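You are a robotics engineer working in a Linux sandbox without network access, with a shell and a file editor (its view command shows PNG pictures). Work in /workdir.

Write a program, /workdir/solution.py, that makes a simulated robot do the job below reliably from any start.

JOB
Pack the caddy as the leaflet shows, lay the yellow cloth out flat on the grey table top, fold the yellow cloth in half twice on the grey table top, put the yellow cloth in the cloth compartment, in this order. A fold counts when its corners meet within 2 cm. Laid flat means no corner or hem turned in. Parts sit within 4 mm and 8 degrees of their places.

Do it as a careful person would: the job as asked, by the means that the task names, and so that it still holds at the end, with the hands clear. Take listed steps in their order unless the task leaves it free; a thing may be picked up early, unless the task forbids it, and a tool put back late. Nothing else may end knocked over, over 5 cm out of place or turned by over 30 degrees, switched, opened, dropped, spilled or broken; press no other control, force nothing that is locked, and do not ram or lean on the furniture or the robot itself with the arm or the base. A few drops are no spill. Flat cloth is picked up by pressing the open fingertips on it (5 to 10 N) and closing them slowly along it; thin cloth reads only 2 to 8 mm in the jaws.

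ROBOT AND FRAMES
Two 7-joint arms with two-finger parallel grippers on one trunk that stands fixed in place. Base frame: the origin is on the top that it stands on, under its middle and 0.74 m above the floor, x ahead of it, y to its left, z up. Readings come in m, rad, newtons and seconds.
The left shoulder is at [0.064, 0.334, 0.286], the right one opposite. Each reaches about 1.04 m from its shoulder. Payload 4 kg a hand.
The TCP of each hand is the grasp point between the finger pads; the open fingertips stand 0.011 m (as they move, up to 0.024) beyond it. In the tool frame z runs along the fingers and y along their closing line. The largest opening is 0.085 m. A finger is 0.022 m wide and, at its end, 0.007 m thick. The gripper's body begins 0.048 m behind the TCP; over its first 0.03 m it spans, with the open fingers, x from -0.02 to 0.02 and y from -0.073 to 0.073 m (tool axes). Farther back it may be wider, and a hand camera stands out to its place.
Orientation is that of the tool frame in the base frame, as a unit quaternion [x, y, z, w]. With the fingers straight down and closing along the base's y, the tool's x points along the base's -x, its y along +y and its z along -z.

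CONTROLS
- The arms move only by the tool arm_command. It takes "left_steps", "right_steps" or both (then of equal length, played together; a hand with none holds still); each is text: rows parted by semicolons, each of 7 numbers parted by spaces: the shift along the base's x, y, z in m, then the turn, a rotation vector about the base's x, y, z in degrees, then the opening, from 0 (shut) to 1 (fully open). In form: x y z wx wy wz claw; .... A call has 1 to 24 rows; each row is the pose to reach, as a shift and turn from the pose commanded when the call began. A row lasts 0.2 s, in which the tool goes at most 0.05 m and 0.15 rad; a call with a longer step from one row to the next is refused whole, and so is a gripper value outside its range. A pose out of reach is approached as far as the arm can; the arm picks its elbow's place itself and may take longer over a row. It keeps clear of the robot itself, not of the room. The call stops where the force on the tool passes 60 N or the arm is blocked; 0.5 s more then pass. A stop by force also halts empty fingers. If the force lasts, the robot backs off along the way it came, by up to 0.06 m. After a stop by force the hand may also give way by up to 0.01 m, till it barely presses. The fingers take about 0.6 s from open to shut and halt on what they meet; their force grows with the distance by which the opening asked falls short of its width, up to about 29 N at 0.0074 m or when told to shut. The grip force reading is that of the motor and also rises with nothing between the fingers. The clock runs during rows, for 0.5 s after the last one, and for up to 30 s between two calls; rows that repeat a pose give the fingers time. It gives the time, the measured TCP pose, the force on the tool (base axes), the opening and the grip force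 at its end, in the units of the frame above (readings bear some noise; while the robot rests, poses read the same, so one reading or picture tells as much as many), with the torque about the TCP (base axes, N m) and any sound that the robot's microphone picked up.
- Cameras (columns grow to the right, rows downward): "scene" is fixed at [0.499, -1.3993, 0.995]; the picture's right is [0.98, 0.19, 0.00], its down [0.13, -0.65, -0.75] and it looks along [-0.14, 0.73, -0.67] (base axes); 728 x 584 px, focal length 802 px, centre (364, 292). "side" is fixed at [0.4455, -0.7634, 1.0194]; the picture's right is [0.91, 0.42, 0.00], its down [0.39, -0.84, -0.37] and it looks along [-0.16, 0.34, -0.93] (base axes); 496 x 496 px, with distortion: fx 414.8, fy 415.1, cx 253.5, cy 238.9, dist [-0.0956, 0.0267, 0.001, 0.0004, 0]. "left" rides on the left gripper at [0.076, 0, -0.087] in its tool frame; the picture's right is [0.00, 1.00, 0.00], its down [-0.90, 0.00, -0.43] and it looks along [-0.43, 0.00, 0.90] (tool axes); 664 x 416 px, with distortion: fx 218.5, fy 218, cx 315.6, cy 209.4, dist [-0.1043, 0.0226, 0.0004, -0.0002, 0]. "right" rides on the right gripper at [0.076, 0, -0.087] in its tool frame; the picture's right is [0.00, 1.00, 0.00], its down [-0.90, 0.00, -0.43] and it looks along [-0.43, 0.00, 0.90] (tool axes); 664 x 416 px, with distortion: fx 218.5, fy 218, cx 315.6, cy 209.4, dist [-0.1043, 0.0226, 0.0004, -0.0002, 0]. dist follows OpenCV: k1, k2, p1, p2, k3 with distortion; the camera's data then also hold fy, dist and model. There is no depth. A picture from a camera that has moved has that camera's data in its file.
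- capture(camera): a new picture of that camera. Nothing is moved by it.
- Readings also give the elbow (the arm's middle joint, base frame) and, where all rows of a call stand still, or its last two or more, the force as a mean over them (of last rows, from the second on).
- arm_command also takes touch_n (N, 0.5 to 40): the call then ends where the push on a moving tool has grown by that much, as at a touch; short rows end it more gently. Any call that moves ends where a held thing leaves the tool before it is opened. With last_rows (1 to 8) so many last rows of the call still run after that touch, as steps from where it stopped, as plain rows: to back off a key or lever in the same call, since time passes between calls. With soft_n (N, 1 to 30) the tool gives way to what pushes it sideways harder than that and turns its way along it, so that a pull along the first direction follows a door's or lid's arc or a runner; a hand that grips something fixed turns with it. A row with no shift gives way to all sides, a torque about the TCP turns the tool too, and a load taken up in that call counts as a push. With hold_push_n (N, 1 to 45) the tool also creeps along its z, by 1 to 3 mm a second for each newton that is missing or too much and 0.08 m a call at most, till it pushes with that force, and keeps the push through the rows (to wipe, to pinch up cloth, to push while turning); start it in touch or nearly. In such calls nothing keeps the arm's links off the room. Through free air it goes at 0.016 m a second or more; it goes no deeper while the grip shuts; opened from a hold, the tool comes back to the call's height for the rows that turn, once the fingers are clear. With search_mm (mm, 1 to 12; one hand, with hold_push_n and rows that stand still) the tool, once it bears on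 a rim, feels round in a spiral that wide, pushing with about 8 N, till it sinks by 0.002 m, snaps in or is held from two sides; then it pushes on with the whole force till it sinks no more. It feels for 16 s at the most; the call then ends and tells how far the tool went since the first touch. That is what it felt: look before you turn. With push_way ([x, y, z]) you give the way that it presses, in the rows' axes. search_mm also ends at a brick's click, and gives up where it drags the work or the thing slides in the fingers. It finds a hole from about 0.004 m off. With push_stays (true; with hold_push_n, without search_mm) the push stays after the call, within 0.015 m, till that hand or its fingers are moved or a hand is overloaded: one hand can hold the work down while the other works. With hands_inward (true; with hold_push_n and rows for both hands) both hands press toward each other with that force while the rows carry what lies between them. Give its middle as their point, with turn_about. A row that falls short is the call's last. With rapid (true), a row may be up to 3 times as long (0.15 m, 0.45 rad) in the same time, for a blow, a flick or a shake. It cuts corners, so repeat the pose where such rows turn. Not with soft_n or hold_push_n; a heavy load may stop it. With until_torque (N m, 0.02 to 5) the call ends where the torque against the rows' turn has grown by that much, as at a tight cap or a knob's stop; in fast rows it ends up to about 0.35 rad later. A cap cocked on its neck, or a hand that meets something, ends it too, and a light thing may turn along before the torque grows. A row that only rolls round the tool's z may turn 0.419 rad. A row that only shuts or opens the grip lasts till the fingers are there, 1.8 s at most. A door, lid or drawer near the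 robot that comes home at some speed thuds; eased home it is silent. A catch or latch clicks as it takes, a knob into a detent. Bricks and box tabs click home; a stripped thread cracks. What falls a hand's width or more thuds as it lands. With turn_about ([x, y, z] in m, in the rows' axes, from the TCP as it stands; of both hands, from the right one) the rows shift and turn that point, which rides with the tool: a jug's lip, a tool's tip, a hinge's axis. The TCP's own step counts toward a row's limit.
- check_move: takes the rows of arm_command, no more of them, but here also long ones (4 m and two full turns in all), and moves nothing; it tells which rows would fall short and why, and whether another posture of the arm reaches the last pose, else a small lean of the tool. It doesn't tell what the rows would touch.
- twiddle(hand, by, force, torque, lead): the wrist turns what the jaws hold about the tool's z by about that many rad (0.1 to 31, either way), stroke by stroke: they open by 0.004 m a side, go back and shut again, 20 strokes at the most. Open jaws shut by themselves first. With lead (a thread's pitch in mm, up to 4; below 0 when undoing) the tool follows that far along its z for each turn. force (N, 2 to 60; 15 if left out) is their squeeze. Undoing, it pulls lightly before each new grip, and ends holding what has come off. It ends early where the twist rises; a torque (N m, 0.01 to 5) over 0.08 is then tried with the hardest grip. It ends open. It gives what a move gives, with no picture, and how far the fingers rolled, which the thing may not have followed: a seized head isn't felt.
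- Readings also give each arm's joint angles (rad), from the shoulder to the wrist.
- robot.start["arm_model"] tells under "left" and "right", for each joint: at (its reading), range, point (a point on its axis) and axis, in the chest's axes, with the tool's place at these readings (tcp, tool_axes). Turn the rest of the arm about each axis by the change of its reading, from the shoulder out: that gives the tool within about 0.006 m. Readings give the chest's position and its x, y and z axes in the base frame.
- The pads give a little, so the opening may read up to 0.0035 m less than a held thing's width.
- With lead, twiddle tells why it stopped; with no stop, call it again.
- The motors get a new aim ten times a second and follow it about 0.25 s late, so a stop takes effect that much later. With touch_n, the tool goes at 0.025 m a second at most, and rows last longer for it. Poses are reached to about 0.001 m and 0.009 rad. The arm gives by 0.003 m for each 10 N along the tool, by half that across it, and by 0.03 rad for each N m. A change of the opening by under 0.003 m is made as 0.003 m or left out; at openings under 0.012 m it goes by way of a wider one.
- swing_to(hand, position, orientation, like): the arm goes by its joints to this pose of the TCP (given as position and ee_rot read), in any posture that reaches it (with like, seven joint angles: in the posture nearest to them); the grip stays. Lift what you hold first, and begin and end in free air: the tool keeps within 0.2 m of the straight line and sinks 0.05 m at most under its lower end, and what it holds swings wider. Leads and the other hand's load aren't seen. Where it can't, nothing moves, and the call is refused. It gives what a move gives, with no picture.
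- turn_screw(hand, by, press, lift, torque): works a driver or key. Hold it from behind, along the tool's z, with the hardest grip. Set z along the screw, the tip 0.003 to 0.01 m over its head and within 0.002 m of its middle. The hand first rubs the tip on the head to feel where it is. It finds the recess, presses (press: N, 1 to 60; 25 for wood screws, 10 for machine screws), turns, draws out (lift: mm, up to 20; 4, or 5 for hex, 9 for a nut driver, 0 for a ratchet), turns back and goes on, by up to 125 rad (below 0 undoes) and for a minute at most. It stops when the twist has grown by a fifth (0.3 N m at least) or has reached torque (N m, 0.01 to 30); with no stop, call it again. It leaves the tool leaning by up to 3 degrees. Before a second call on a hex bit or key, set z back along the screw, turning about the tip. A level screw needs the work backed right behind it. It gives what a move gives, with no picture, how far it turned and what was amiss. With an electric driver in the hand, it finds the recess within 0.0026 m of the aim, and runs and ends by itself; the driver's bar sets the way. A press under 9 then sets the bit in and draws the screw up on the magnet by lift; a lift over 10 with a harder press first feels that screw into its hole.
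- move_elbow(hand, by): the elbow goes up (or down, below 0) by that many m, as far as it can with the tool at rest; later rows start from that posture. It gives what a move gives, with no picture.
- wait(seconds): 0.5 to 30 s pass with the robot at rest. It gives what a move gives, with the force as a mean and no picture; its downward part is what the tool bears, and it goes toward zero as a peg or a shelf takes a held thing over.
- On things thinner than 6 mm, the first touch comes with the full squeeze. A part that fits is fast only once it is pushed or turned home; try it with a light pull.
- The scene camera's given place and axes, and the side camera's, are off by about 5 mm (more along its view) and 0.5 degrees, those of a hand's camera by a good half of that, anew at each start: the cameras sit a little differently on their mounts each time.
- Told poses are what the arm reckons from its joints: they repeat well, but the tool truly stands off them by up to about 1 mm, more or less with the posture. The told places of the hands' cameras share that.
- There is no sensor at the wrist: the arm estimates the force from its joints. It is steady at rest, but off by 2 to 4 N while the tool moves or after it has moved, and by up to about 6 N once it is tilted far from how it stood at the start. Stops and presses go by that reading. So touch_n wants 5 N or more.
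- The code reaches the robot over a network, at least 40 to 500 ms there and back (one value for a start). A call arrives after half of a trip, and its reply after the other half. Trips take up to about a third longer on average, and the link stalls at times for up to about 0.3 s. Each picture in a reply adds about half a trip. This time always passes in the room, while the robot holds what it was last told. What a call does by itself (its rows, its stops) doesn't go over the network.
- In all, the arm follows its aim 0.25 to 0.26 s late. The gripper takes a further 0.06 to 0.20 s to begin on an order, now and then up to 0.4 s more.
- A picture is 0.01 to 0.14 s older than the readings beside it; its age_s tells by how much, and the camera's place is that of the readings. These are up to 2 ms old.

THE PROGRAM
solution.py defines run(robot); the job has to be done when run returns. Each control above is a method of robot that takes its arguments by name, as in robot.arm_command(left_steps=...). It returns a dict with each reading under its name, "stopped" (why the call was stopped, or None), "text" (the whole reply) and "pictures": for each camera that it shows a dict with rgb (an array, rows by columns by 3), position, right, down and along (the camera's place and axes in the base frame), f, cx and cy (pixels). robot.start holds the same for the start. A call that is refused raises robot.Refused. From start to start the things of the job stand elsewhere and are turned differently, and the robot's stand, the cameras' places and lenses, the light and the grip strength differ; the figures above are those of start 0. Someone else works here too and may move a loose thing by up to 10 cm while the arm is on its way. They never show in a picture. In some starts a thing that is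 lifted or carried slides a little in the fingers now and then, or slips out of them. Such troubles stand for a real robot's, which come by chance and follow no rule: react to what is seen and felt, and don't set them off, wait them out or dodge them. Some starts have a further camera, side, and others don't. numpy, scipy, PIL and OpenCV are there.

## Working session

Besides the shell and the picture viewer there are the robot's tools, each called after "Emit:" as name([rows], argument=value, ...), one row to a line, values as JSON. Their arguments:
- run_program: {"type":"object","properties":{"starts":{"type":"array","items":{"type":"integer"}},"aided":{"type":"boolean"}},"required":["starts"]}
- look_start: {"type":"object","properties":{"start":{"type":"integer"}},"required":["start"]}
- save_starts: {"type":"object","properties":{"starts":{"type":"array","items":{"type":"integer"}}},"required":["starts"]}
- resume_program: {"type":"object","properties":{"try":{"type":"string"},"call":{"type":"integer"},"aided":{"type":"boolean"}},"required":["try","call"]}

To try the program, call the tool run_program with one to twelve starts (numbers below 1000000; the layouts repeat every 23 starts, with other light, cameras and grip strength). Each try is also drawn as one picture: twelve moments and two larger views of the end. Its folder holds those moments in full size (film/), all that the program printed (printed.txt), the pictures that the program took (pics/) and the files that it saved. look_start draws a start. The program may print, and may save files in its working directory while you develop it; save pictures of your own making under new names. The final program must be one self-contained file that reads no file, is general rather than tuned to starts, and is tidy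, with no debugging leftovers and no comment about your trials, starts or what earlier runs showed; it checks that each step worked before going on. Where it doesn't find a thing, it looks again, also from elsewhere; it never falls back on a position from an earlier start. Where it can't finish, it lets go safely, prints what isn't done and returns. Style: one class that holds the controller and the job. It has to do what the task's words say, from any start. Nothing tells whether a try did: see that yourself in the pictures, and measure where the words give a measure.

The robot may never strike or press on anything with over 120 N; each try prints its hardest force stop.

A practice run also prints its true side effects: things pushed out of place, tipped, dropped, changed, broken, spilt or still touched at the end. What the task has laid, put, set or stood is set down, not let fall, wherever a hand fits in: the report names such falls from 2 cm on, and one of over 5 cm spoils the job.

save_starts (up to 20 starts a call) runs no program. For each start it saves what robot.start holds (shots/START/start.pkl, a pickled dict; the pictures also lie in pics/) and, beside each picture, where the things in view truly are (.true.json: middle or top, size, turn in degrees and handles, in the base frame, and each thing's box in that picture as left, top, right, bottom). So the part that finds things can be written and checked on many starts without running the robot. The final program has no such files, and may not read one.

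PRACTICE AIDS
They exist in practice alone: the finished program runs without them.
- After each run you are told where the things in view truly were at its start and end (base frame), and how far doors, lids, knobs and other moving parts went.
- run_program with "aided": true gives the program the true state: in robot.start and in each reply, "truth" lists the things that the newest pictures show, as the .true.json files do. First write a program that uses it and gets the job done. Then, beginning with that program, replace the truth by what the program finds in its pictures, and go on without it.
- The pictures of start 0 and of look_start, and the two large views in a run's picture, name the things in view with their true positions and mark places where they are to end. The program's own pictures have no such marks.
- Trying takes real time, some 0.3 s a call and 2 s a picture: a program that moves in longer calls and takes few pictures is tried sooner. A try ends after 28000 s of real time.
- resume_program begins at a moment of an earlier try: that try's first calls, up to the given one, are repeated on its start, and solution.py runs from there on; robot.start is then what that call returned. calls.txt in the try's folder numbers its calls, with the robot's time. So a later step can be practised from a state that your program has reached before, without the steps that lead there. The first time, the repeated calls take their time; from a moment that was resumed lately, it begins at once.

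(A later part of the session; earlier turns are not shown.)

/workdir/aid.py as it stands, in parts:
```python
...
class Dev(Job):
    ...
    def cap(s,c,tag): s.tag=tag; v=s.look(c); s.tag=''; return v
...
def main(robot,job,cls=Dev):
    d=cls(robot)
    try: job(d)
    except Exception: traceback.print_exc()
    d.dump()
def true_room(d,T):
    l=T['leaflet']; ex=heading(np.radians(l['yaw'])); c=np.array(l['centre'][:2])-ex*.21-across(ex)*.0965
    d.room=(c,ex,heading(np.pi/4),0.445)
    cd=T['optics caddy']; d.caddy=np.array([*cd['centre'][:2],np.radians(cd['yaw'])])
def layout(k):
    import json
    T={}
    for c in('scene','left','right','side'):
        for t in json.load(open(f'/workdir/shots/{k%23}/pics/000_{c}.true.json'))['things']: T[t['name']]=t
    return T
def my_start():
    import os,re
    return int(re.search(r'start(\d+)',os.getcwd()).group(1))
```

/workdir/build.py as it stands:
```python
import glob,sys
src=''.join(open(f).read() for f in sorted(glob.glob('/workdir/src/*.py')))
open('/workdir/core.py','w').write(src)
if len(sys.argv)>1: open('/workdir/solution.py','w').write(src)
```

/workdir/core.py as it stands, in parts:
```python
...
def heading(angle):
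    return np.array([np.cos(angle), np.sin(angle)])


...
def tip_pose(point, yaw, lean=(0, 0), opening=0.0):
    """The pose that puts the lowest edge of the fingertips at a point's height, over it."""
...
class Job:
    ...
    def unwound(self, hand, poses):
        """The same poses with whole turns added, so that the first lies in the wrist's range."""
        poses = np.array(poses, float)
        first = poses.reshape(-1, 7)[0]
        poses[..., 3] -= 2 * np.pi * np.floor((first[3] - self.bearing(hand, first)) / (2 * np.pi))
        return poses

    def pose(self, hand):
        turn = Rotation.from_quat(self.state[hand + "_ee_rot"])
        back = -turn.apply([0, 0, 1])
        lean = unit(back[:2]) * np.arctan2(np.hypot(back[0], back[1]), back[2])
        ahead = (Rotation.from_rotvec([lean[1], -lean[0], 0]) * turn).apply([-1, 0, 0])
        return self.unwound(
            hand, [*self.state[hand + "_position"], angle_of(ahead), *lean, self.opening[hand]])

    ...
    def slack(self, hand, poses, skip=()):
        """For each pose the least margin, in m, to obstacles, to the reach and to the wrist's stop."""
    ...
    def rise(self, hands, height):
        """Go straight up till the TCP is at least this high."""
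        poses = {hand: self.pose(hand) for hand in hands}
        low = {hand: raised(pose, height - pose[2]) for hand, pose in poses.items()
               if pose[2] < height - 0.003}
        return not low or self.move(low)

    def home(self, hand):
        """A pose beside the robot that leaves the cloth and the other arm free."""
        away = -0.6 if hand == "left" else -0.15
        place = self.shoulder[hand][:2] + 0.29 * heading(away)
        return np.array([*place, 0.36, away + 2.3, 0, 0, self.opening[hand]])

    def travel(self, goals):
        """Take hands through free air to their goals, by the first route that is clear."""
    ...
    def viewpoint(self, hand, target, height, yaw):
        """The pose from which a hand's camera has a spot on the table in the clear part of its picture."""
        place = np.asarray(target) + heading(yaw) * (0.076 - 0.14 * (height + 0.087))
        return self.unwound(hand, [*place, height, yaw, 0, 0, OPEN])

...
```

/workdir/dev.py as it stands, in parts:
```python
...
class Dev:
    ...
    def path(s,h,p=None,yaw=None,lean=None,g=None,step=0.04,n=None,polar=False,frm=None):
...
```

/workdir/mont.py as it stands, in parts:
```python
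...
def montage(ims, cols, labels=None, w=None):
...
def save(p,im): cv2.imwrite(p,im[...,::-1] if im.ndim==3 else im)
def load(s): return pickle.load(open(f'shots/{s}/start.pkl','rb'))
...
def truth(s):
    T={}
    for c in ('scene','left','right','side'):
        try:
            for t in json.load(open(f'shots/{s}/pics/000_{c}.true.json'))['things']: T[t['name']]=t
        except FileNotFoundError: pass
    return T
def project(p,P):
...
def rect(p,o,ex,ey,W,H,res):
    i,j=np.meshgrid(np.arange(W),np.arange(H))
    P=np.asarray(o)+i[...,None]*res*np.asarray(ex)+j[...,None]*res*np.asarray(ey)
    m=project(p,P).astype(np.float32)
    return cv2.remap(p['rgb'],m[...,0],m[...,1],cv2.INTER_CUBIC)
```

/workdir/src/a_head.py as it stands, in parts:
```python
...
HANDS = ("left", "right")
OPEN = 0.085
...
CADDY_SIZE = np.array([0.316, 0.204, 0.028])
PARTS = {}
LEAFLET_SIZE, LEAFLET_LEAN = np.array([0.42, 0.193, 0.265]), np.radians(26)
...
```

View /workdir/v/a.png

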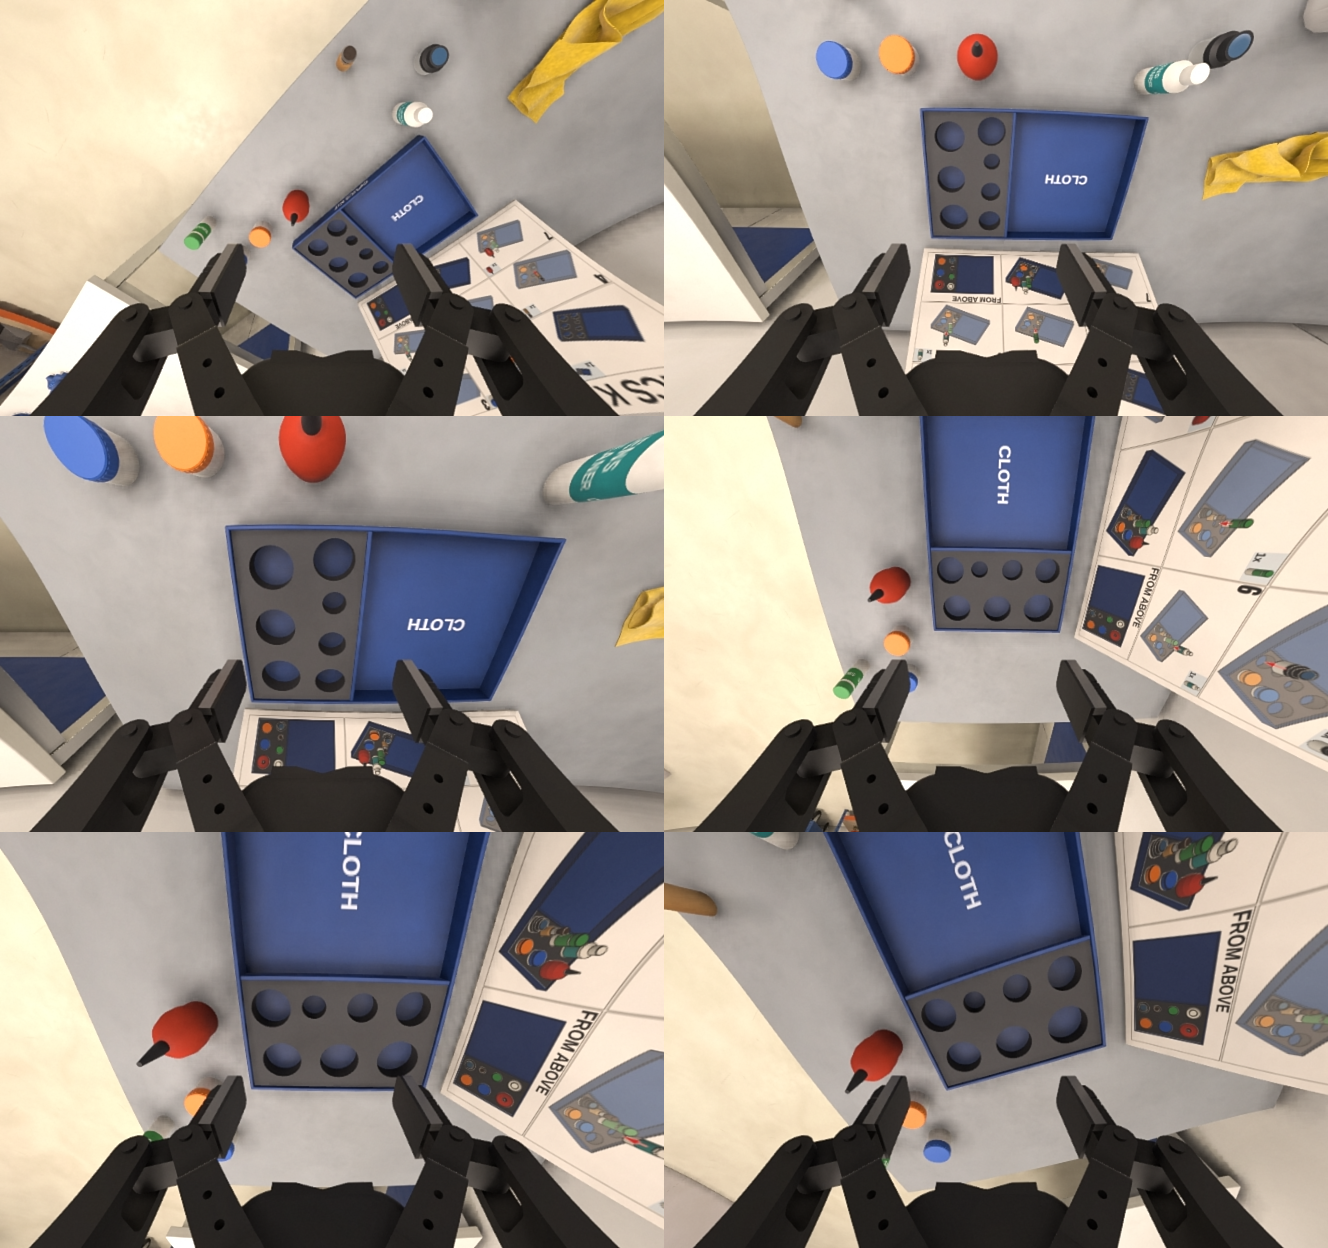

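```bash
cd /workdir && cat > t2.py <<'E'
from mont import *
S=pickle.load(open('runs/003_start0/shots.pkl','rb'))
c=np.array([0.496,-0.417]); a=np.radians(-46); ex=np.array([np.cos(a),np.sin(a),0]); ey=np.array([-np.sin(a),np.cos(a),0])
ims=[]
for i in (2,4,5):
    o=np.array([*c,0.026])+ex*0.01+ey*0.115
    im=rect(S[i]['pic'],o,ex,-ey,640,920,0.00025)
    for k in range(0,640,40): cv2.line(im,(k,0),(k,8),(255,0,0),1)
    ims.append(im)
save('v/a.png',montage(ims,3))
E
python3 t2.py; python3 -c "
from mont import *
print(truth(17)['grey table top'], truth(0)['grey table top'])
for s in range(40):
    S=load(s); print(s,S['chest position'],truth(s)['grey table top']['top'],truth(s)['grey table top']['yaw'],end=' | ')
"
```

```text
{'name': 'grey table top', 'top': [0.318, -0.177, 0.0], 'size': [1.284, 0.684], 'yaw': -45.0} {'name': 'grey table top', 'top': [0.354, -0.212, 0.0], 'size': [1.284, 0.684], 'yaw': -45.0}
0 [-0.0, 0.0, 0.2859] [0.354, -0.212, 0.0] -45.0 | 1 [0.0001, -0.0002, 0.2858] [0.354, -0.212, 0.0] -45.0 | 2 [-0.0, -0.0001, 0.286] [0.354, -0.212, 0.0] -45.0 | 3 [0.0001, -0.0, 0.2858] [0.354, -0.212, 0.0] -45.0 | 4 [0.0002, -0.0001, 0.2859] [0.354, -0.212, 0.0] -45.0 | 5 [-0.0001, 0.0, 0.2858] [0.354, -0.212, 0.0] -45.0 | 6 [-0.0001, 0.0, 0.2859] [0.354, -0.212, 0.0] -45.0 | 7 [-0.0, 0.0, 0.2859] [0.354, -0.212, 0.0] -45.0 | 8 [0.0001, -0.0002, 0.2857] [0.354, -0.212, 0.0] -45.0 | 9 [-0.0, 0.0, 0.2859] [0.354, -0.212, 0.0] -45.0 | 10 [0.0001, -0.0, 0.2859] [0.354, -0.212, 0.0] -45.0 | 11 [-0.0, -0.0, 0.2859] [0.354, -0.212, 0.0] -45.0 | 12 [-0.0002, 0.0, 0.2856] [0.354, -0.212, 0.0] -45.0 | 13 [-0.0, -0.0001, 0.2858] [0.354, -0.212, 0.0] -45.0 | 14 [-0.0001, 0.0001, 0.2858] [0.354, -0.212, 0.0] -45.0 | 15 [-0.0002, 0.0, 0.2858] [0.354, -0.212, 0.0] -45.0 |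 16 [-0.0001, 0.0, 0.2858] [0.354, -0.212, 0.0] -45.0 | 17 [-0.0002, 0.0, 0.2858] [0.318, -0.177, 0.0] -45.0 | 18 [-0.0001, 0.0001, 0.286] [0.354, -0.212, 0.0] -45.0 | 19 [-0.0, 0.0, 0.2857] [0.354, -0.212, 0.0] -45.0 | 20 [-0.0002, -0.0, 0.2857] [0.354, -0.212, 0.0] -45.0 | 21 [0.0001, -0.0001, 0.2857] [0.354, -0.212, 0.0] -45.0 | 22 [0.0, -0.0002, 0.2859] [0.354, -0.212, 0.0] -45.0 | 23 [0.0, 0.0001, 0.2858] [0.354, -0.212, 0.0] -45.0 | 24 [0.0001, -0.0001, 0.2857] [0.354, -0.212, 0.0] -45.0 | 25 [-0.0001, -0.0001, 0.2859] [0.354, -0.212, 0.0] -45.0 | 26 [0.0001, -0.0002, 0.2857] [0.354, -0.212, 0.0] -45.0 | 27 [0.0, 0.0, 0.286] [0.354, -0.212, 0.0] -45.0 | 28 [-0.0001, -0.0001, 0.2859] [0.354, -0.212, 0.0] -45.0 | 29 [-0.0001, -0.0002, 0.2857] [0.354, -0.212, 0.0] -45.0 | 30 [0.0001, 0.0, 0.2858] [0.354, -0.212, 0.0] -45.0 | 31 [0.0003, 0.0, 0.2858] [0.354, -0.212, 0.0] -45.0 | 32 [0.0001, -0.0001, 0.2858] [0.354, -0.212, 0.0] -45.0 | 33 [0.0, -0.0, 0.2859] [0.354, -0.212, 0.0] -45.0 | 34 [-0.0, 0.0001, 0.2858] [0.354, -0.212, 0.0] -45.0 | 35 [0.0001, 0.0001, 0.286] [0.354, -0.212, 0.0] -45.0 | 36 [-0.0002, 0.0001, 0.2859] [0.354, -0.212, 0.0] -45.0 | 37 [-0.0, -0.0, 0.2856] [0.354, -0.212, 0.0] -45.0 | 38 [-0.0, 0.0001, 0.2859] [0.354, -0.212, 0.0] -45.0 | 39 [-0.0, 0.0, 0.2859] [0.354, -0.212, 0.0] -45.0 | 
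```

View /workdir/v/a.png

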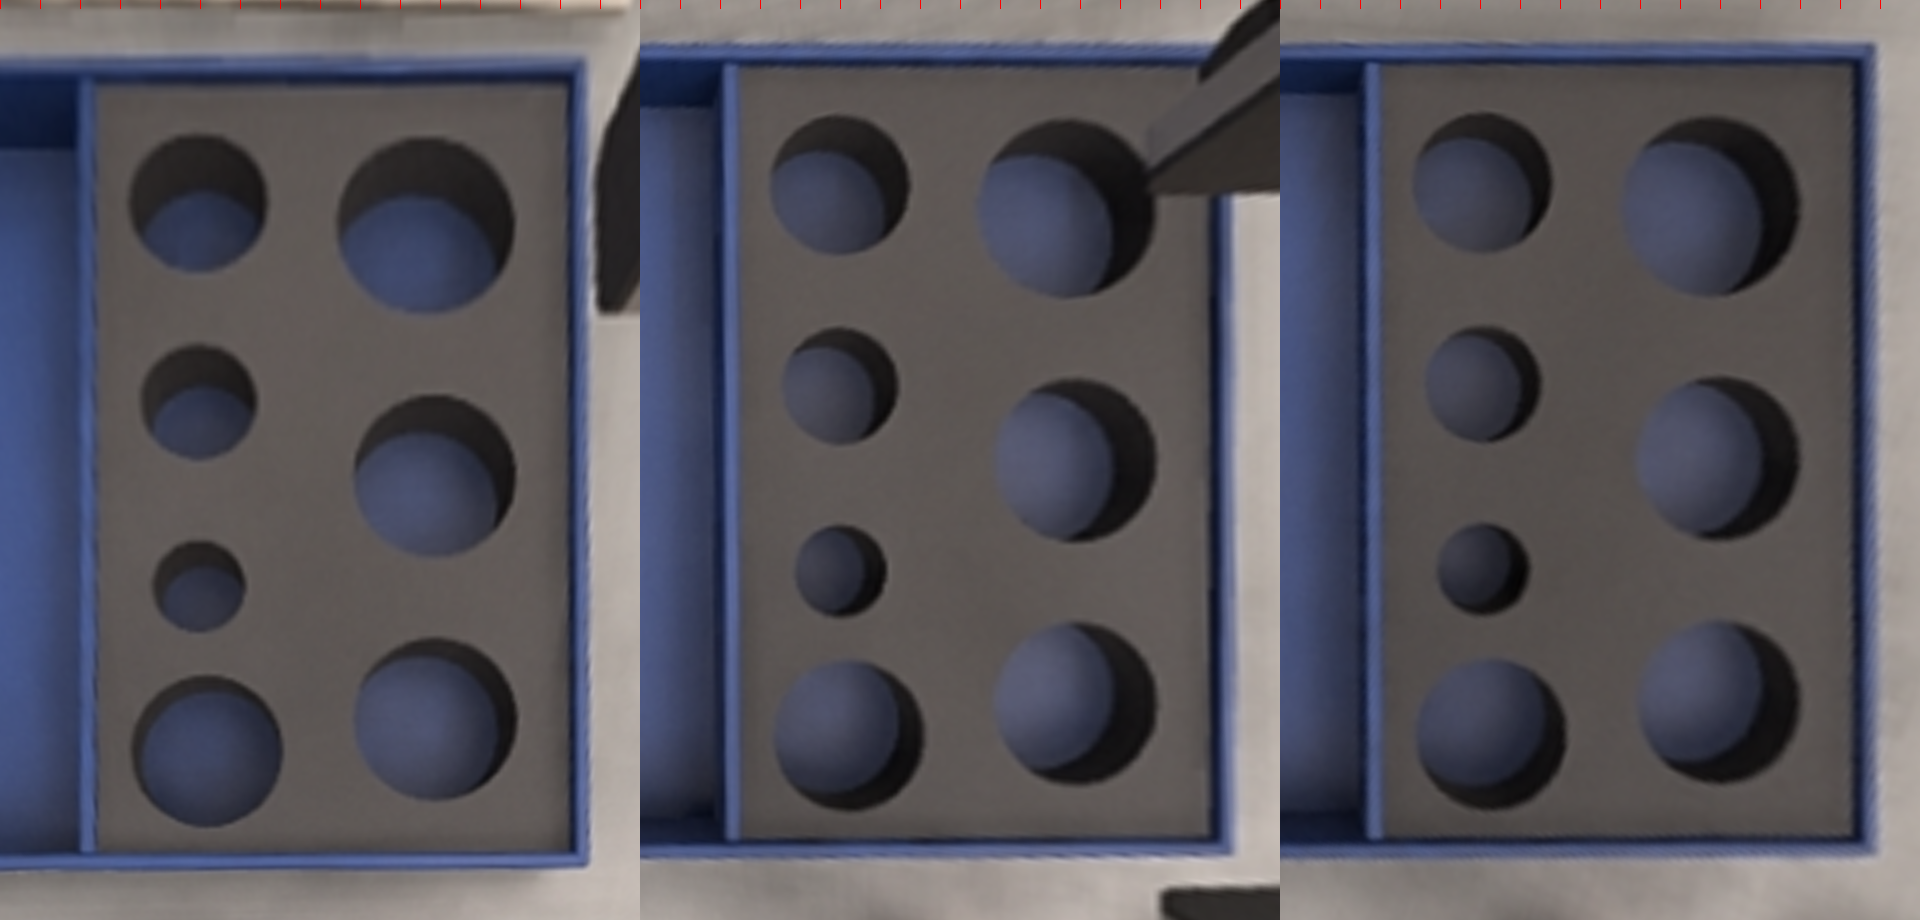

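```bash
cd /workdir && python3 - <<'E'
import re
s=open('src/a_head.py').read()
s=s.replace('PARTS = {}','''PARTS = {"orange cover glass pot": (0.0205, 0.036), "blue cover glass pot": (0.0205, 0.036),
         "magnifying loupe": (0.0185, 0.044), "lens brush": (0.011, 0.074), "swab tube": (0.0145, 0.08),
         "lens cleaner bottle": (0.017, 0.088), "air blower": (0.024, 0.098)}''')
open('src/a_head.py','w').write(s)
E
python3 build.py; cat > solution.py <<'E'
import sys; sys.path.insert(0,'/workdir')
from aid import *
def uv(u,v): return np.array([u+v,v-u])/2**.5
def job(d):
    T=layout(my_start()); true_room(d,T)
    d.standing={n:np.array(T[n]['centre'][:2]) for n in PARTS if n in T}
    d.rise(HANDS,0.36)
    print(d.travel({h:d.home(h) for h in HANDS}))
    d.cap('scene','scene'); d.cap('left','home'); d.cap('right','home')
    def go(target,h,yaw,tag,hand='right',pitch=0):
        p=d.viewpoint(hand,target,h,np.radians(yaw))
        if d.slack(hand,p)[0]<0.005: print('skip',tag,d.slack(hand,p)); return
        if not d.travel({hand:p}): print('no route',tag); return
        d.cap(hand,tag)
    go(uv(0.62,-0.03),0.36,45,'over')
    go(uv(0.3,0.12),0.36,45,'over2')
    go(uv(0.3,0.12),0.36,135,'over3')
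    cd=d.caddy; foam=cd[:2]+heading(cd[2])*0.095
    for yaw,h in ((45,0.13),(135,0.13),(225,0.2),(300,0.13)): go(foam,h,yaw,f'caddy{yaw}')
    for n,p in d.standing.items():
        best=None
        for yaw in np.radians(np.arange(0,360,30)):
            for pitch in (0,.15,-.15,.3,-.3,.45,-.45,.6,-.6):
                g=tip_pose([*p,PARTS[n][1]+0.03],yaw,heading(yaw)*pitch,OPEN); g=d.unwound('right',g)
                sc=min(d.slack('right',g)[0],0.02)-0.02*abs(pitch)-0.002*abs(g[3]-d.pose('right')[3])
                if best is None or sc>best[0]: best=sc,g
        if d.travel({'right':best[1]}): d.cap('right',n)
        else: print('no route',n,best)
def run(robot): main(robot,job)
E
```

```text
(no output)
```

Emit:
run_program(starts=[0,1,2,3,4,5,6,7,8,9,10,11], aided=true)

```text
start 0: the program ran to its end; ended at 49 s after 31 calls; force stops 0; side effects: none; picture: runs/023_start0/film.png
truly, at the start (base frame, m): optics caddy middle [0.496, -0.417, 0.014], turned -46.0 degrees; air blower middle [0.439, -0.588, 0.049], turned -85.0 degrees; lens cleaner bottle middle [0.28, -0.409, 0.044], turned 97.0 degrees; swab tube middle [0.488, -0.771, 0.04], turned 165.0 degrees; lens brush middle [0.209, -0.511, 0.037], turned -151.0 degrees; magnifying loupe middle [0.202, -0.382, 0.022], turned -99.0 degrees; blue cover glass pot middle [0.564, -0.718, 0.018], turned -150.0 degrees; orange cover glass pot middle [0.505, -0.662, 0.018], turned 15.0 degrees; yellow cloth middle [0.158, -0.142, 0.018], its own corners [[0.085, -0.124, 0.001], [0.147, -0.155, 0.001], [0.286, -0.155, 0.001], [0.166, -0.186, 0.015]], 20% lying open; grey table top top [0.354, -0.212, 0.0], turned -45.0 degrees; cloth compartment top [0.453, -0.373, 0.006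], turned -46.0 degrees; leaflet middle [0.647, -0.229, 0.133], turned -47.0 degrees
truly, at the end (base frame, m): optics caddy middle [0.496, -0.417, 0.014], turned -46.0 degrees; air blower middle [0.439, -0.588, 0.049], turned -85.0 degrees; lens cleaner bottle middle [0.28, -0.409, 0.044], turned 97.0 degrees; swab tube middle [0.488, -0.771, 0.04], turned 165.0 degrees; lens brush middle [0.209, -0.511, 0.037], turned -151.0 degrees; magnifying loupe middle [0.202, -0.382, 0.022], turned -99.0 degrees; blue cover glass pot middle [0.564, -0.718, 0.018], turned -150.0 degrees; orange cover glass pot middle [0.505, -0.662, 0.018], turned 15.0 degrees; yellow cloth middle [0.158, -0.142, 0.018], its own corners [[0.085, -0.124, 0.001], [0.147, -0.155, 0.001], [0.286, -0.155, 0.001], [0.166, -0.186, 0.015]], 20% lying open; grey table top top [0.354, -0.212, 0.0], turned -45.0 degrees; cloth compartment top [0.453, -0.373, 0.006], turned -46.0 degrees; leaflet middle [0.647, -0.229, 0.133], turned -47.0 degrees
True
skip over2 [-0.034]

start 1: the program ran to its end; ended at 43 s after 31 calls; force stops 0; side effects: none; picture: runs/023_start1/film.png
truly, at the start (base frame, m): optics caddy middle [0.478, -0.413, 0.014], turned -44.0 degrees; air blower middle [0.458, -0.642, 0.049], turned -95.0 degrees; lens cleaner bottle middle [0.391, -0.681, 0.044], turned -72.0 degrees; swab tube middle [0.394, -0.546, 0.04], turned 126.0 degrees; lens brush middle [0.202, -0.426, 0.037], turned -111.0 degrees; magnifying loupe middle [0.222, -0.365, 0.022], turned 23.0 degrees; blue cover glass pot middle [0.315, -0.522, 0.018], turned 127.0 degrees; orange cover glass pot middle [0.558, -0.744, 0.018], turned -14.0 degrees; yellow cloth middle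 [0.204, -0.168, 0.019], its own corners [[0.109, -0.147, 0.001], [0.204, -0.171, 0.001], [0.333, -0.166, 0.001], [0.2, -0.229, 0.001]], 21% lying open; grey table top top [0.354, -0.212, 0.0], turned -45.0 degrees; cloth compartment top [0.433, -0.37, 0.006], turned -44.0 degrees; leaflet middle [0.634, -0.201, 0.133], turned -47.0 degrees
truly, at the end (base frame, m): optics caddy middle [0.478, -0.413, 0.014], turned -44.0 degrees; air blower middle [0.458, -0.642, 0.049], turned -95.0 degrees; lens cleaner bottle middle [0.391, -0.681, 0.044], turned -72.0 degrees; swab tube middle [0.394, -0.546, 0.04], turned 126.0 degrees; lens brush middle [0.202, -0.426, 0.037], turned -111.0 degrees; magnifying loupe middle [0.222, -0.365, 0.022], turned 23.0 degrees; blue cover glass pot middle [0.315, -0.522, 0.018], turned 127.0 degrees; orange cover glass pot middle [0.558, -0.744, 0.018], turned -14.0 degrees; yellow cloth middle [0.204, -0.168, 0.019], its own corners [[0.109, -0.147, 0.001], [0.204, -0.171, 0.001], [0.333, -0.166, 0.001], [0.2, -0.229, 0.001]], 21% lying open; grey table top top [0.354, -0.212, 0.0], turned -45.0 degrees; cloth compartment top [0.433, -0.37, 0.006], turned -44.0 degrees
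True
skip over2 [-0.034]

start 2: the program ran to its end; ended at 57 s after 31 calls; force stops 0; side effects: none; picture: runs/023_start2/film.png
truly, at the start (base frame, m): optics caddy middle [0.52, -0.48, 0.014], turned -46.0 degrees; air blower middle [0.425, -0.676, 0.049], turned 179.0 degrees; lens cleaner bottle middle [0.289, -0.316, 0.044], turned 128.0 degrees; swab tube middle [0.555, -0.712, 0.04], turned -31.0 degrees; lens brush middle [0.444, -0.753, 0.037], turned -32.0 degrees; magnifying loupe middle [0.169, -0.417, 0.022], turned -127.0 degrees; blue cover glass pot middle [0.262, -0.418, 0.018], turned -128.0 degrees; orange cover glass pot middle [0.317, -0.618, 0.018], turned 142.0 degrees; yellow cloth middle [0.078, -0.177, 0.015], its own corners [[0.008, -0.116, 0.001], [0.103, -0.154, 0.011], [0.208, -0.211, 0.001], [0.091, -0.271, 0.001]], 23% lying open; grey table top top [0.354, -0.212, 0.0], turned -45.0 degrees; cloth compartment top [0.477, -0.435, 0.006], turned -46.0 degrees; leaflet middle [0.598, -0.152, 0.133], turned -47.0 degrees
truly, at the end (base frame, m): optics caddy middle [0.52, -0.48, 0.014], turned -46.0 degrees; air blower middle [0.425, -0.676, 0.049], turned 179.0 degrees; lens cleaner bottle middle [0.289, -0.316, 0.044], turned 128.0 degrees; swab tube middle [0.555, -0.712, 0.04], turned -31.0 degrees; lens brush middle [0.444, -0.753, 0.037], turned -32.0 degrees; magnifying loupe middle [0.169, -0.417, 0.022], turned -127.0 degrees; blue cover glass pot middle [0.262, -0.418, 0.018], turned -128.0 degrees; orange cover glass pot middle [0.317, -0.618, 0.018], turned 142.0 degrees; yellow cloth middle [0.078, -0.177, 0.015], its own corners [[0.008, -0.116, 0.001], [0.103, -0.154, 0.011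], [0.208, -0.211, 0.001], [0.091, -0.271, 0.001]], 23% lying open; grey table top top [0.354, -0.212, 0.0], turned -45.0 degrees; cloth compartment top [0.477, -0.435, 0.006], turned -46.0 degrees
True
skip over2 [-0.034]

start 3: the program ran to its end; ended at 56 s after 31 calls; force stops 0; side effects: none; picture: runs/023_start3/film.png
truly, at the start (base frame, m): optics caddy middle [0.528, -0.461, 0.014], turned -39.0 degrees; air blower middle [0.582, -0.714, 0.049], turned -143.0 degrees; lens cleaner bottle middle [0.425, -0.621, 0.044], turned 12.0 degrees; swab tube middle [0.269, -0.511, 0.04], turned 87.0 degrees; lens brush middle [0.515, -0.684, 0.037], turned 127.0 degrees; magnifying loupe middle [0.445, -0.691, 0.022], turned 52.0 degrees; blue cover glass pot middle [0.202, -0.368, 0.018], turned 156.0 degrees; orange cover glass pot middle [0.312, -0.554, 0.018], turned 126.0 degrees; yellow cloth middle [0.17, -0.186, 0.019], its own corners [[0.081, -0.141, 0.001], [0.176, -0.189, 0.001], [0.301, -0.207, 0.001], [0.15, -0.268, 0.001]], 23% lying open; grey table top top [0.354, -0.212, 0.0], turned -45.0 degrees; cloth compartment top [0.48, -0.422, 0.006], turned -39.0 degrees; leaflet middle [0.624, -0.158, 0.133], turned -44.0 degrees
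truly, at the end (base frame, m): optics caddy middle [0.528, -0.461, 0.014], turned -39.0 degrees; air blower middle [0.582, -0.714, 0.049], turned -143.0 degrees; lens cleaner bottle middle [0.425, -0.621, 0.044], turned 12.0 degrees; swab tube middle [0.269, -0.511, 0.04], turned 87.0 degrees; lens brush middle [0.515, -0.684, 0.037], turned 127.0 degrees; magnifying loupe middle [0.445, -0.691, 0.022], turned 52.0 degrees; blue cover glass pot middle [0.202, -0.368, 0.018], turned 156.0 degrees; orange cover glass pot middle [0.312, -0.554, 0.018], turned 126.0 degrees; yellow cloth middle [0.17, -0.186, 0.019], its own corners [[0.081, -0.141, 0.001], [0.176, -0.189, 0.001], [0.301, -0.207, 0.001], [0.15, -0.268, 0.001]], 23% lying open; grey table top top [0.354, -0.212, 0.0], turned -45.0 degrees; cloth compartment top [0.48, -0.422, 0.006], turned -39.0 degrees
True
skip over2 [-0.034]

start 4: the program ran to its end; ended at 48 s after 31 calls; force stops 0; side effects: none; picture: runs/023_start4/film.png
truly, at the start (base frame, m): optics caddy middle [0.51, -0.428, 0.014], turned -43.0 degrees; air blower middle [0.586, -0.728, 0.049], turned 102.0 degrees; lens cleaner bottle middle [0.38, -0.513, 0.044], turned 51.0 degrees; swab tube middle [0.49, -0.661, 0.04], turned 163.0 degrees; lens brush middle [0.348, -0.3, 0.037], turned -99.0 degrees; magnifying loupe middle [0.302, -0.489, 0.022], turned -118.0 degrees; blue cover glass pot middle [0.194, -0.457, 0.018], turned -148.0 degrees; orange cover glass pot middle [0.408, -0.575, 0.018], turned -14.0 degrees; yellow cloth middle [0.179, -0.233, 0.017], its own corners [[0.105, -0.177, 0.001], [0.201, -0.192, 0.015], [0.313, -0.252, 0.001], [0.159, -0.301, 0.001]], 24% lying open;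 grey table top top [0.354, -0.212, 0.0], turned -45.0 degrees; cloth compartment top [0.465, -0.386, 0.006], turned -43.0 degrees; leaflet middle [0.59, -0.125, 0.133], turned -45.0 degrees
truly, at the end (base frame, m): optics caddy middle [0.51, -0.428, 0.014], turned -43.0 degrees; air blower middle [0.586, -0.728, 0.049], turned 102.0 degrees; lens cleaner bottle middle [0.38, -0.513, 0.044], turned 51.0 degrees; swab tube middle [0.49, -0.661, 0.04], turned 163.0 degrees; lens brush middle [0.348, -0.3, 0.037], turned -99.0 degrees; magnifying loupe middle [0.302, -0.489, 0.022], turned -118.0 degrees; blue cover glass pot middle [0.194, -0.457, 0.018], turned -148.0 degrees; orange cover glass pot middle [0.408, -0.575, 0.018], turned -14.0 degrees; yellow cloth middle [0.179, -0.233, 0.017], its own corners [[0.105, -0.177, 0.001], [0.201, -0.192, 0.015], [0.313, -0.252, 0.001], [0.159, -0.301, 0.001]], 24% lying open; grey table top top [0.354, -0.212, 0.0], turned -45.0 degrees; cloth compartment top [0.465, -0.386, 0.006], turned -43.0 degrees
True
skip over2 [-0.034]

start 5: the program ran to its end; ended at 42 s after 31 calls; force stops 0; side effects: none; picture: runs/023_start5/film.png
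truly, at the start (base frame, m): optics caddy middle [0.548, -0.486, 0.014], turned 133.0 degrees; air blower middle [0.5, -0.669, 0.049], turned -67.0 degrees; lens cleaner bottle middle [0.324, -0.576, 0.044], turned -158.0 degrees; swab tube middle [0.438, -0.599, 0.04], turned 111.0 degrees; lens brush middle [0.275, -0.471, 0.037], turned -96.0 degrees; magnifying loupe middle [0.241, -0.37, 0.022], turned 165.0 degrees; blue cover glass pot middle [0.39, -0.674, 0.018], turned 20.0 degrees; orange cover glass pot middle [0.639, -0.719, 0.018], turned -130.0 degrees; yellow cloth middle [0.17, -0.23, 0.016], its own corners [[0.115, -0.227, 0.001], [0.176, -0.221, 0.001], [0.299, -0.22, 0.001], [0.159, -0.3, 0.001]], 23% lying open; grey table top top [0.354, -0.212, 0.0], turned -45.0 degrees; cloth compartment top [0.59, -0.532, 0.006], turned 133.0 degrees; leaflet middle [0.619, -0.211, 0.133], turned -41.0 degrees
truly, at the end (base frame, m): optics caddy middle [0.548, -0.486, 0.014], turned 133.0 degrees; air blower middle [0.5, -0.669, 0.049], turned -67.0 degrees; lens cleaner bottle middle [0.324, -0.576, 0.044], turned -158.0 degrees; swab tube middle [0.438, -0.599, 0.04], turned 111.0 degrees; lens brush middle [0.275, -0.471, 0.037], turned -96.0 degrees; magnifying loupe middle [0.241, -0.37, 0.022], turned 165.0 degrees; blue cover glass pot middle [0.39, -0.674, 0.018], turned 20.0 degrees; orange cover glass pot middle [0.639, -0.719, 0.018], turned -130.0 degrees; yellow cloth middle [0.17, -0.23, 0.016], its own corners [[0.115, -0.227, 0.001], [0.176, -0.221, 0.001], [0.299, -0.22, 0.001], [0.159, -0.3, 0.001]], 23% lying open; grey table top top [0.354, -0.212, 0.0], turned -45.0 degrees; cloth compartment top [0.59, -0.532, 0.006], turned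 133.0 degrees
True
skip over2 [-0.034]

start 6: the program ran to its end; ended at 46 s after 31 calls; force stops 0; side effects: none; picture: runs/023_start6/film.png
truly, at the start (base frame, m): optics caddy middle [0.532, -0.46, 0.014], turned -45.0 degrees; air blower middle [0.535, -0.745, 0.049], turned -173.0 degrees; lens cleaner bottle middle [0.463, -0.64, 0.044], turned 133.0 degrees; swab tube middle [0.384, -0.512, 0.04], turned -163.0 degrees; lens brush middle [0.236, -0.466, 0.037], turned -119.0 degrees; magnifying loupe middle [0.131, -0.394, 0.022], turned 152.0 degrees; blue cover glass pot middle [0.305, -0.569, 0.018], turned 68.0 degrees; orange cover glass pot middle [0.295, -0.34, 0.018], turned -112.0 degrees; yellow cloth middle [0.118, -0.204, 0.017], its own corners [[0.025, -0.216, 0.001], [0.093, -0.181, 0.001], [0.237, -0.16, 0.001], [0.152, -0.244, 0.001]], 21% lying open; grey table top top [0.354, -0.212, 0.0], turned -45.0 degrees; cloth compartment top [0.489, -0.416, 0.006], turned -45.0 degrees; leaflet middle [0.6, -0.172, 0.133], turned -47.0 degrees
truly, at the end (base frame, m): optics caddy middle [0.532, -0.46, 0.014], turned -45.0 degrees; air blower middle [0.535, -0.745, 0.049], turned -173.0 degrees; lens cleaner bottle middle [0.463, -0.64, 0.044], turned 133.0 degrees; swab tube middle [0.384, -0.512, 0.04], turned -163.0 degrees; lens brush middle [0.236, -0.466, 0.037], turned -119.0 degrees; magnifying loupe middle [0.131, -0.394, 0.022], turned 152.0 degrees; blue cover glass pot middle [0.305, -0.569, 0.018], turned 68.0 degrees; orange cover glass pot middle [0.295, -0.34, 0.018], turned -112.0 degrees; yellow cloth middle [0.118, -0.204, 0.017], its own corners [[0.025, -0.216, 0.001], [0.093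, -0.181, 0.001], [0.237, -0.16, 0.001], [0.152, -0.244, 0.001]], 21% lying open; grey table top top [0.354, -0.212, 0.0], turned -45.0 degrees; cloth compartment top [0.489, -0.416, 0.006], turned -45.0 degrees
True
skip over2 [-0.034]

start 7: the program ran to its end; ended at 58 s after 31 calls; force stops 0; side effects: none; picture: runs/023_start7/film.png
truly, at the start (base frame, m): optics caddy middle [0.519, -0.446, 0.014], turned -46.0 degrees; air blower middle [0.253, -0.414, 0.049], turned -16.0 degrees; lens cleaner bottle middle [0.33, -0.328, 0.044], turned -40.0 degrees; swab tube middle [0.347, -0.594, 0.04], turned 163.0 degrees; lens brush middle [0.278, -0.559, 0.037], turned 138.0 degrees; magnifying loupe middle [0.231, -0.494, 0.022], turned -160.0 degrees; blue cover glass pot middle [0.429, -0.647, 0.018], turned -55.0 degrees; orange cover glass pot middle [0.363, -0.508, 0.018], turned 6.0 degrees; yellow cloth middle [0.169, -0.144, 0.018], its own corners [[0.097, -0.094, 0.001], [0.172, -0.12, 0.001], [0.295, -0.178, 0.001], [0.146, -0.207, 0.001]], 22% lying open; grey table top top [0.354, -0.212, 0.0], turned -45.0 degrees; cloth compartment top [0.476, -0.402, 0.006], turned -46.0 degrees; leaflet middle [0.622, -0.189, 0.133], turned -49.0 degrees
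truly, at the end (base frame, m): optics caddy middle [0.519, -0.446, 0.014], turned -46.0 degrees; air blower middle [0.253, -0.414, 0.049], turned -16.0 degrees; lens cleaner bottle middle [0.33, -0.328, 0.044], turned -40.0 degrees; swab tube middle [0.347, -0.594, 0.04], turned 163.0 degrees; lens brush middle [0.278, -0.559, 0.037], turned 138.0 degrees; magnifying loupe middle [0.231, -0.494, 0.022], turned -160.0 degrees; blue cover glass pot middle [0.429, -0.647, 0.018], turned -55.0 degrees; orange cover glass pot middle [0.363, -0.508, 0.018], turned 6.0 degrees; yellow cloth middle [0.169, -0.144, 0.018], its own corners [[0.097, -0.094, 0.001], [0.172, -0.12, 0.001], [0.295, -0.178, 0.001], [0.146, -0.207, 0.001]], 22% lying open; grey table top top [0.354, -0.212, 0.0], turned -45.0 degrees; cloth compartment top [0.476, -0.402, 0.006], turned -46.0 degrees; leaflet middle [0.622, -0.189, 0.133], turned -49.0 degrees
True
skip over2 [-0.034]

start 8: the program ran to its end; ended at 48 s after 31 calls; force stops 0; side effects: none; picture: runs/023_start8/film.png
truly, at the start (base frame, m): optics caddy middle [0.501, -0.44, 0.014], turned -47.0 degrees; air blower middle [0.644, -0.646, 0.049], turned 70.0 degrees; lens cleaner bottle middle [0.356, -0.508, 0.044], turned -176.0 degrees; swab tube middle [0.228, -0.43, 0.04], turned -159.0 degrees; lens brush middle [0.451, -0.688, 0.037], turned -91.0 degrees; magnifying loupe middle [0.321, -0.588, 0.022], turned -53.0 degrees; blue cover glass pot middle [0.209, -0.365, 0.018], turned -42.0 degrees; orange cover glass pot middle [0.376, -0.654, 0.018], turned -74.0 degrees; yellow cloth middle [0.145, -0.167, 0.018], its own corners [[0.084, -0.135, 0.001], [0.142, -0.139, 0.008],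 [0.267, -0.221, 0.001], [0.146, -0.207, 0.004]], 19% lying open; grey table top top [0.354, -0.212, 0.0], turned -45.0 degrees; cloth compartment top [0.459, -0.394, 0.006], turned -47.0 degrees; leaflet middle [0.669, -0.234, 0.133], turned -50.0 degrees
truly, at the end (base frame, m): optics caddy middle [0.501, -0.44, 0.014], turned -47.0 degrees; air blower middle [0.644, -0.646, 0.049], turned 70.0 degrees; lens cleaner bottle middle [0.356, -0.508, 0.044], turned -176.0 degrees; swab tube middle [0.228, -0.43, 0.04], turned -159.0 degrees; lens brush middle [0.451, -0.688, 0.037], turned -91.0 degrees; magnifying loupe middle [0.321, -0.588, 0.022], turned -53.0 degrees; blue cover glass pot middle [0.209, -0.365, 0.018], turned -42.0 degrees; orange cover glass pot middle [0.376, -0.654, 0.018], turned -74.0 degrees; yellow cloth middle [0.145, -0.167, 0.018], its own corners [[0.084, -0.135, 0.001], [0.142, -0.139, 0.008], [0.267, -0.221, 0.001], [0.146, -0.207, 0.004]], 19% lying open; grey table top top [0.354, -0.212, 0.0], turned -45.0 degrees; cloth compartment top [0.459, -0.394, 0.006], turned -47.0 degrees; leaflet middle [0.669, -0.234, 0.133], turned -50.0 degrees
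True
skip over2 [-0.034]

start 9: the program ran to its end; ended at 48 s after 31 calls; force stops 0; side effects: none; picture: runs/023_start9/film.png
truly, at the start (base frame, m): optics caddy middle [0.518, -0.438, 0.014], turned -48.0 degrees; air blower middle [0.532, -0.684, 0.049], turned 76.0 degrees; lens cleaner bottle middle [0.212, -0.45, 0.044], turned -111.0 degrees; swab tube middle [0.479, -0.723, 0.04], turned 127.0 degrees; lens brush middle [0.271, -0.471, 0.037], turned 41.0 degrees; magnifying loupe middle [0.207, -0.537, 0.022], turned -85.0 degrees; blue cover glass pot middle [0.465, -0.636, 0.018], turned -145.0 degrees; orange cover glass pot middle [0.396, -0.555, 0.018], turned -142.0 degrees; yellow cloth middle [0.143, -0.167, 0.019], its own corners [[0.059, -0.178, 0.001], [0.142, -0.197, 0.001], [0.278, -0.154, 0.001], [0.154, -0.221, 0.001]], 21% lying open; grey table top top [0.354, -0.212, 0.0], turned -45.0 degrees; cloth compartment top [0.477, -0.392, 0.006], turned -48.0 degrees; leaflet middle [0.646, -0.212, 0.133], turned -51.0 degrees
truly, at the end (base frame, m): optics caddy middle [0.518, -0.438, 0.014], turned -48.0 degrees; air blower middle [0.532, -0.684, 0.049], turned 76.0 degrees; lens cleaner bottle middle [0.212, -0.45, 0.044], turned -111.0 degrees; swab tube middle [0.479, -0.723, 0.04], turned 127.0 degrees; lens brush middle [0.271, -0.471, 0.037], turned 41.0 degrees; magnifying loupe middle [0.207, -0.537, 0.022], turned -85.0 degrees; blue cover glass pot middle [0.465, -0.636, 0.018], turned -145.0 degrees; orange cover glass pot middle [0.396, -0.555, 0.018], turned -142.0 degrees; yellow cloth middle [0.143, -0.167, 0.019], its own corners [[0.059, -0.178, 0.001], [0.142, -0.197, 0.001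], [0.278, -0.154, 0.001], [0.154, -0.221, 0.001]], 21% lying open; grey table top top [0.354, -0.212, 0.0], turned -45.0 degrees; cloth compartment top [0.477, -0.392, 0.006], turned -48.0 degrees
True
skip over2 [-0.034]

start 10: the program ran to its end; ended at 48 s after 31 calls; force stops 0; side effects: none; picture: runs/023_start10/film.png
truly, at the start (base frame, m): optics caddy middle [0.411, -0.376, 0.014], turned -43.0 degrees; air blower middle [0.587, -0.709, 0.049], turned -5.0 degrees; lens cleaner bottle middle [0.244, -0.449, 0.044], turned -147.0 degrees; swab tube middle [0.284, -0.53, 0.04], turned 171.0 degrees; lens brush middle [0.486, -0.725, 0.037], turned 168.0 degrees; magnifying loupe middle [0.356, -0.573, 0.022], turned 50.0 degrees; blue cover glass pot middle [0.412, -0.653, 0.018], turned 136.0 degrees; orange cover glass pot middle [0.624, -0.533, 0.018], turned -45.0 degrees; yellow cloth middle [0.145, -0.157, 0.017], its own corners [[0.065, -0.112, 0.001], [0.135, -0.14, 0.001], [0.273, -0.175, 0.001], [0.136, -0.218, 0.001]], 22% lying open; grey table top top [0.354, -0.212, 0.0], turned -45.0 degrees; cloth compartment top [0.366, -0.334, 0.006], turned -43.0 degrees; leaflet middle [0.571, -0.115, 0.133], turned -42.0 degrees
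truly, at the end (base frame, m): optics caddy middle [0.411, -0.376, 0.014], turned -43.0 degrees; air blower middle [0.587, -0.709, 0.049], turned -5.0 degrees; lens cleaner bottle middle [0.244, -0.449, 0.044], turned -147.0 degrees; swab tube middle [0.284, -0.53, 0.04], turned 171.0 degrees; lens brush middle [0.486, -0.725, 0.037], turned 168.0 degrees; magnifying loupe middle [0.356, -0.573, 0.022], turned 50.0 degrees; blue cover glass pot middle [0.412, -0.653, 0.018], turned 136.0 degrees; orange cover glass pot middle [0.624, -0.533, 0.018], turned -45.0 degrees; yellow cloth middle [0.145, -0.157, 0.017], its own corners [[0.065, -0.112, 0.001], [0.135, -0.14, 0.001], [0.273, -0.175, 0.001], [0.136, -0.218, 0.001]], 22% lying open; grey table top top [0.354, -0.212, 0.0], turned -45.0 degrees; cloth compartment top [0.366, -0.334, 0.006], turned -43.0 degrees
True
skip over2 [-0.034]

start 11: the program ran to its end; ended at 62 s after 31 calls; force stops 0; side effects: none; picture: runs/023_start11/film.png
truly, at the start (base frame, m): optics caddy middle [0.477, -0.429, 0.014], turned -43.0 degrees; air blower middle [0.28, -0.481, 0.049], turned -8.0 degrees; lens cleaner bottle middle [0.452, -0.686, 0.044], turned 139.0 degrees; swab tube middle [0.381, -0.656, 0.04], turned -22.0 degrees; lens brush middle [0.527, -0.665, 0.037], turned 41.0 degrees; magnifying loupe middle [0.181, -0.444, 0.022], turned -2.0 degrees; blue cover glass pot middle [0.343, -0.607, 0.018], turned -133.0 degrees; orange cover glass pot middle [0.663, -0.68, 0.018], turned -84.0 degrees; yellow cloth middle [0.16, -0.147, 0.017], its own corners [[0.073, -0.16, 0.001], [0.14, -0.139, 0.001], [0.288, -0.116, 0.001], [0.18, -0.174, 0.012]], 19% lying open;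 grey table top top [0.354, -0.212, 0.0], turned -45.0 degrees; cloth compartment top [0.432, -0.386, 0.006], turned -43.0 degrees; leaflet middle [0.601, -0.227, 0.133], turned -46.0 degrees
truly, at the end (base frame, m): optics caddy middle [0.477, -0.429, 0.014], turned -43.0 degrees; air blower middle [0.28, -0.481, 0.049], turned -8.0 degrees; lens cleaner bottle middle [0.452, -0.686, 0.044], turned 139.0 degrees; swab tube middle [0.381, -0.656, 0.04], turned -22.0 degrees; lens brush middle [0.527, -0.665, 0.037], turned 41.0 degrees; magnifying loupe middle [0.181, -0.444, 0.022], turned -2.0 degrees; blue cover glass pot middle [0.343, -0.607, 0.018], turned -133.0 degrees; orange cover glass pot middle [0.663, -0.68, 0.018], turned -84.0 degrees; yellow cloth middle [0.16, -0.147, 0.017], its own corners [[0.073, -0.16, 0.001], [0.14, -0.139, 0.001], [0.288, -0.116, 0.001], [0.18, -0.174, 0.012]], 19% lying open; grey table top top [0.354, -0.212, 0.0], turned -45.0 degrees; cloth compartment top [0.432, -0.386, 0.006], turned -43.0 degrees; leaflet middle [0.601, -0.227, 0.133], turned -46.0 degrees
True
skip over2 [-0.034]
```

```bash
cd /workdir && python3 - <<'E'
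from mont import *
ims=[]
for k in (0,3,5,6):
    S=pickle.load(open(f'runs/023_start{k}/shots.pkl','rb'))
    for s in S:
        if s['tag'] in('over','over3'): ims.append(s['pic']['rgb'])
save('v/a.png',montage(ims,2))
ims=[]
from core import PARTS
for k in (0,3,6):
    S=pickle.load(open(f'runs/023_start{k}/shots.pkl','rb'))
    for s in S:
        if s['tag'] in PARTS:
            t=[a for a in s['truth'] if a['name']==s['tag']][0]
            c=project(s['pic'],t['centre']).astype(int)
            ims.append(cv2.resize(s['pic']['rgb'][max(c[1]-65,0):c[1]+65,c[0]-55:c[0]+55],None,fx=2.3,fy=2.3,interpolation=cv2.INTER_CUBIC))
save('v/b.png',montage(ims,7))
E
```

```text
(no output)
```

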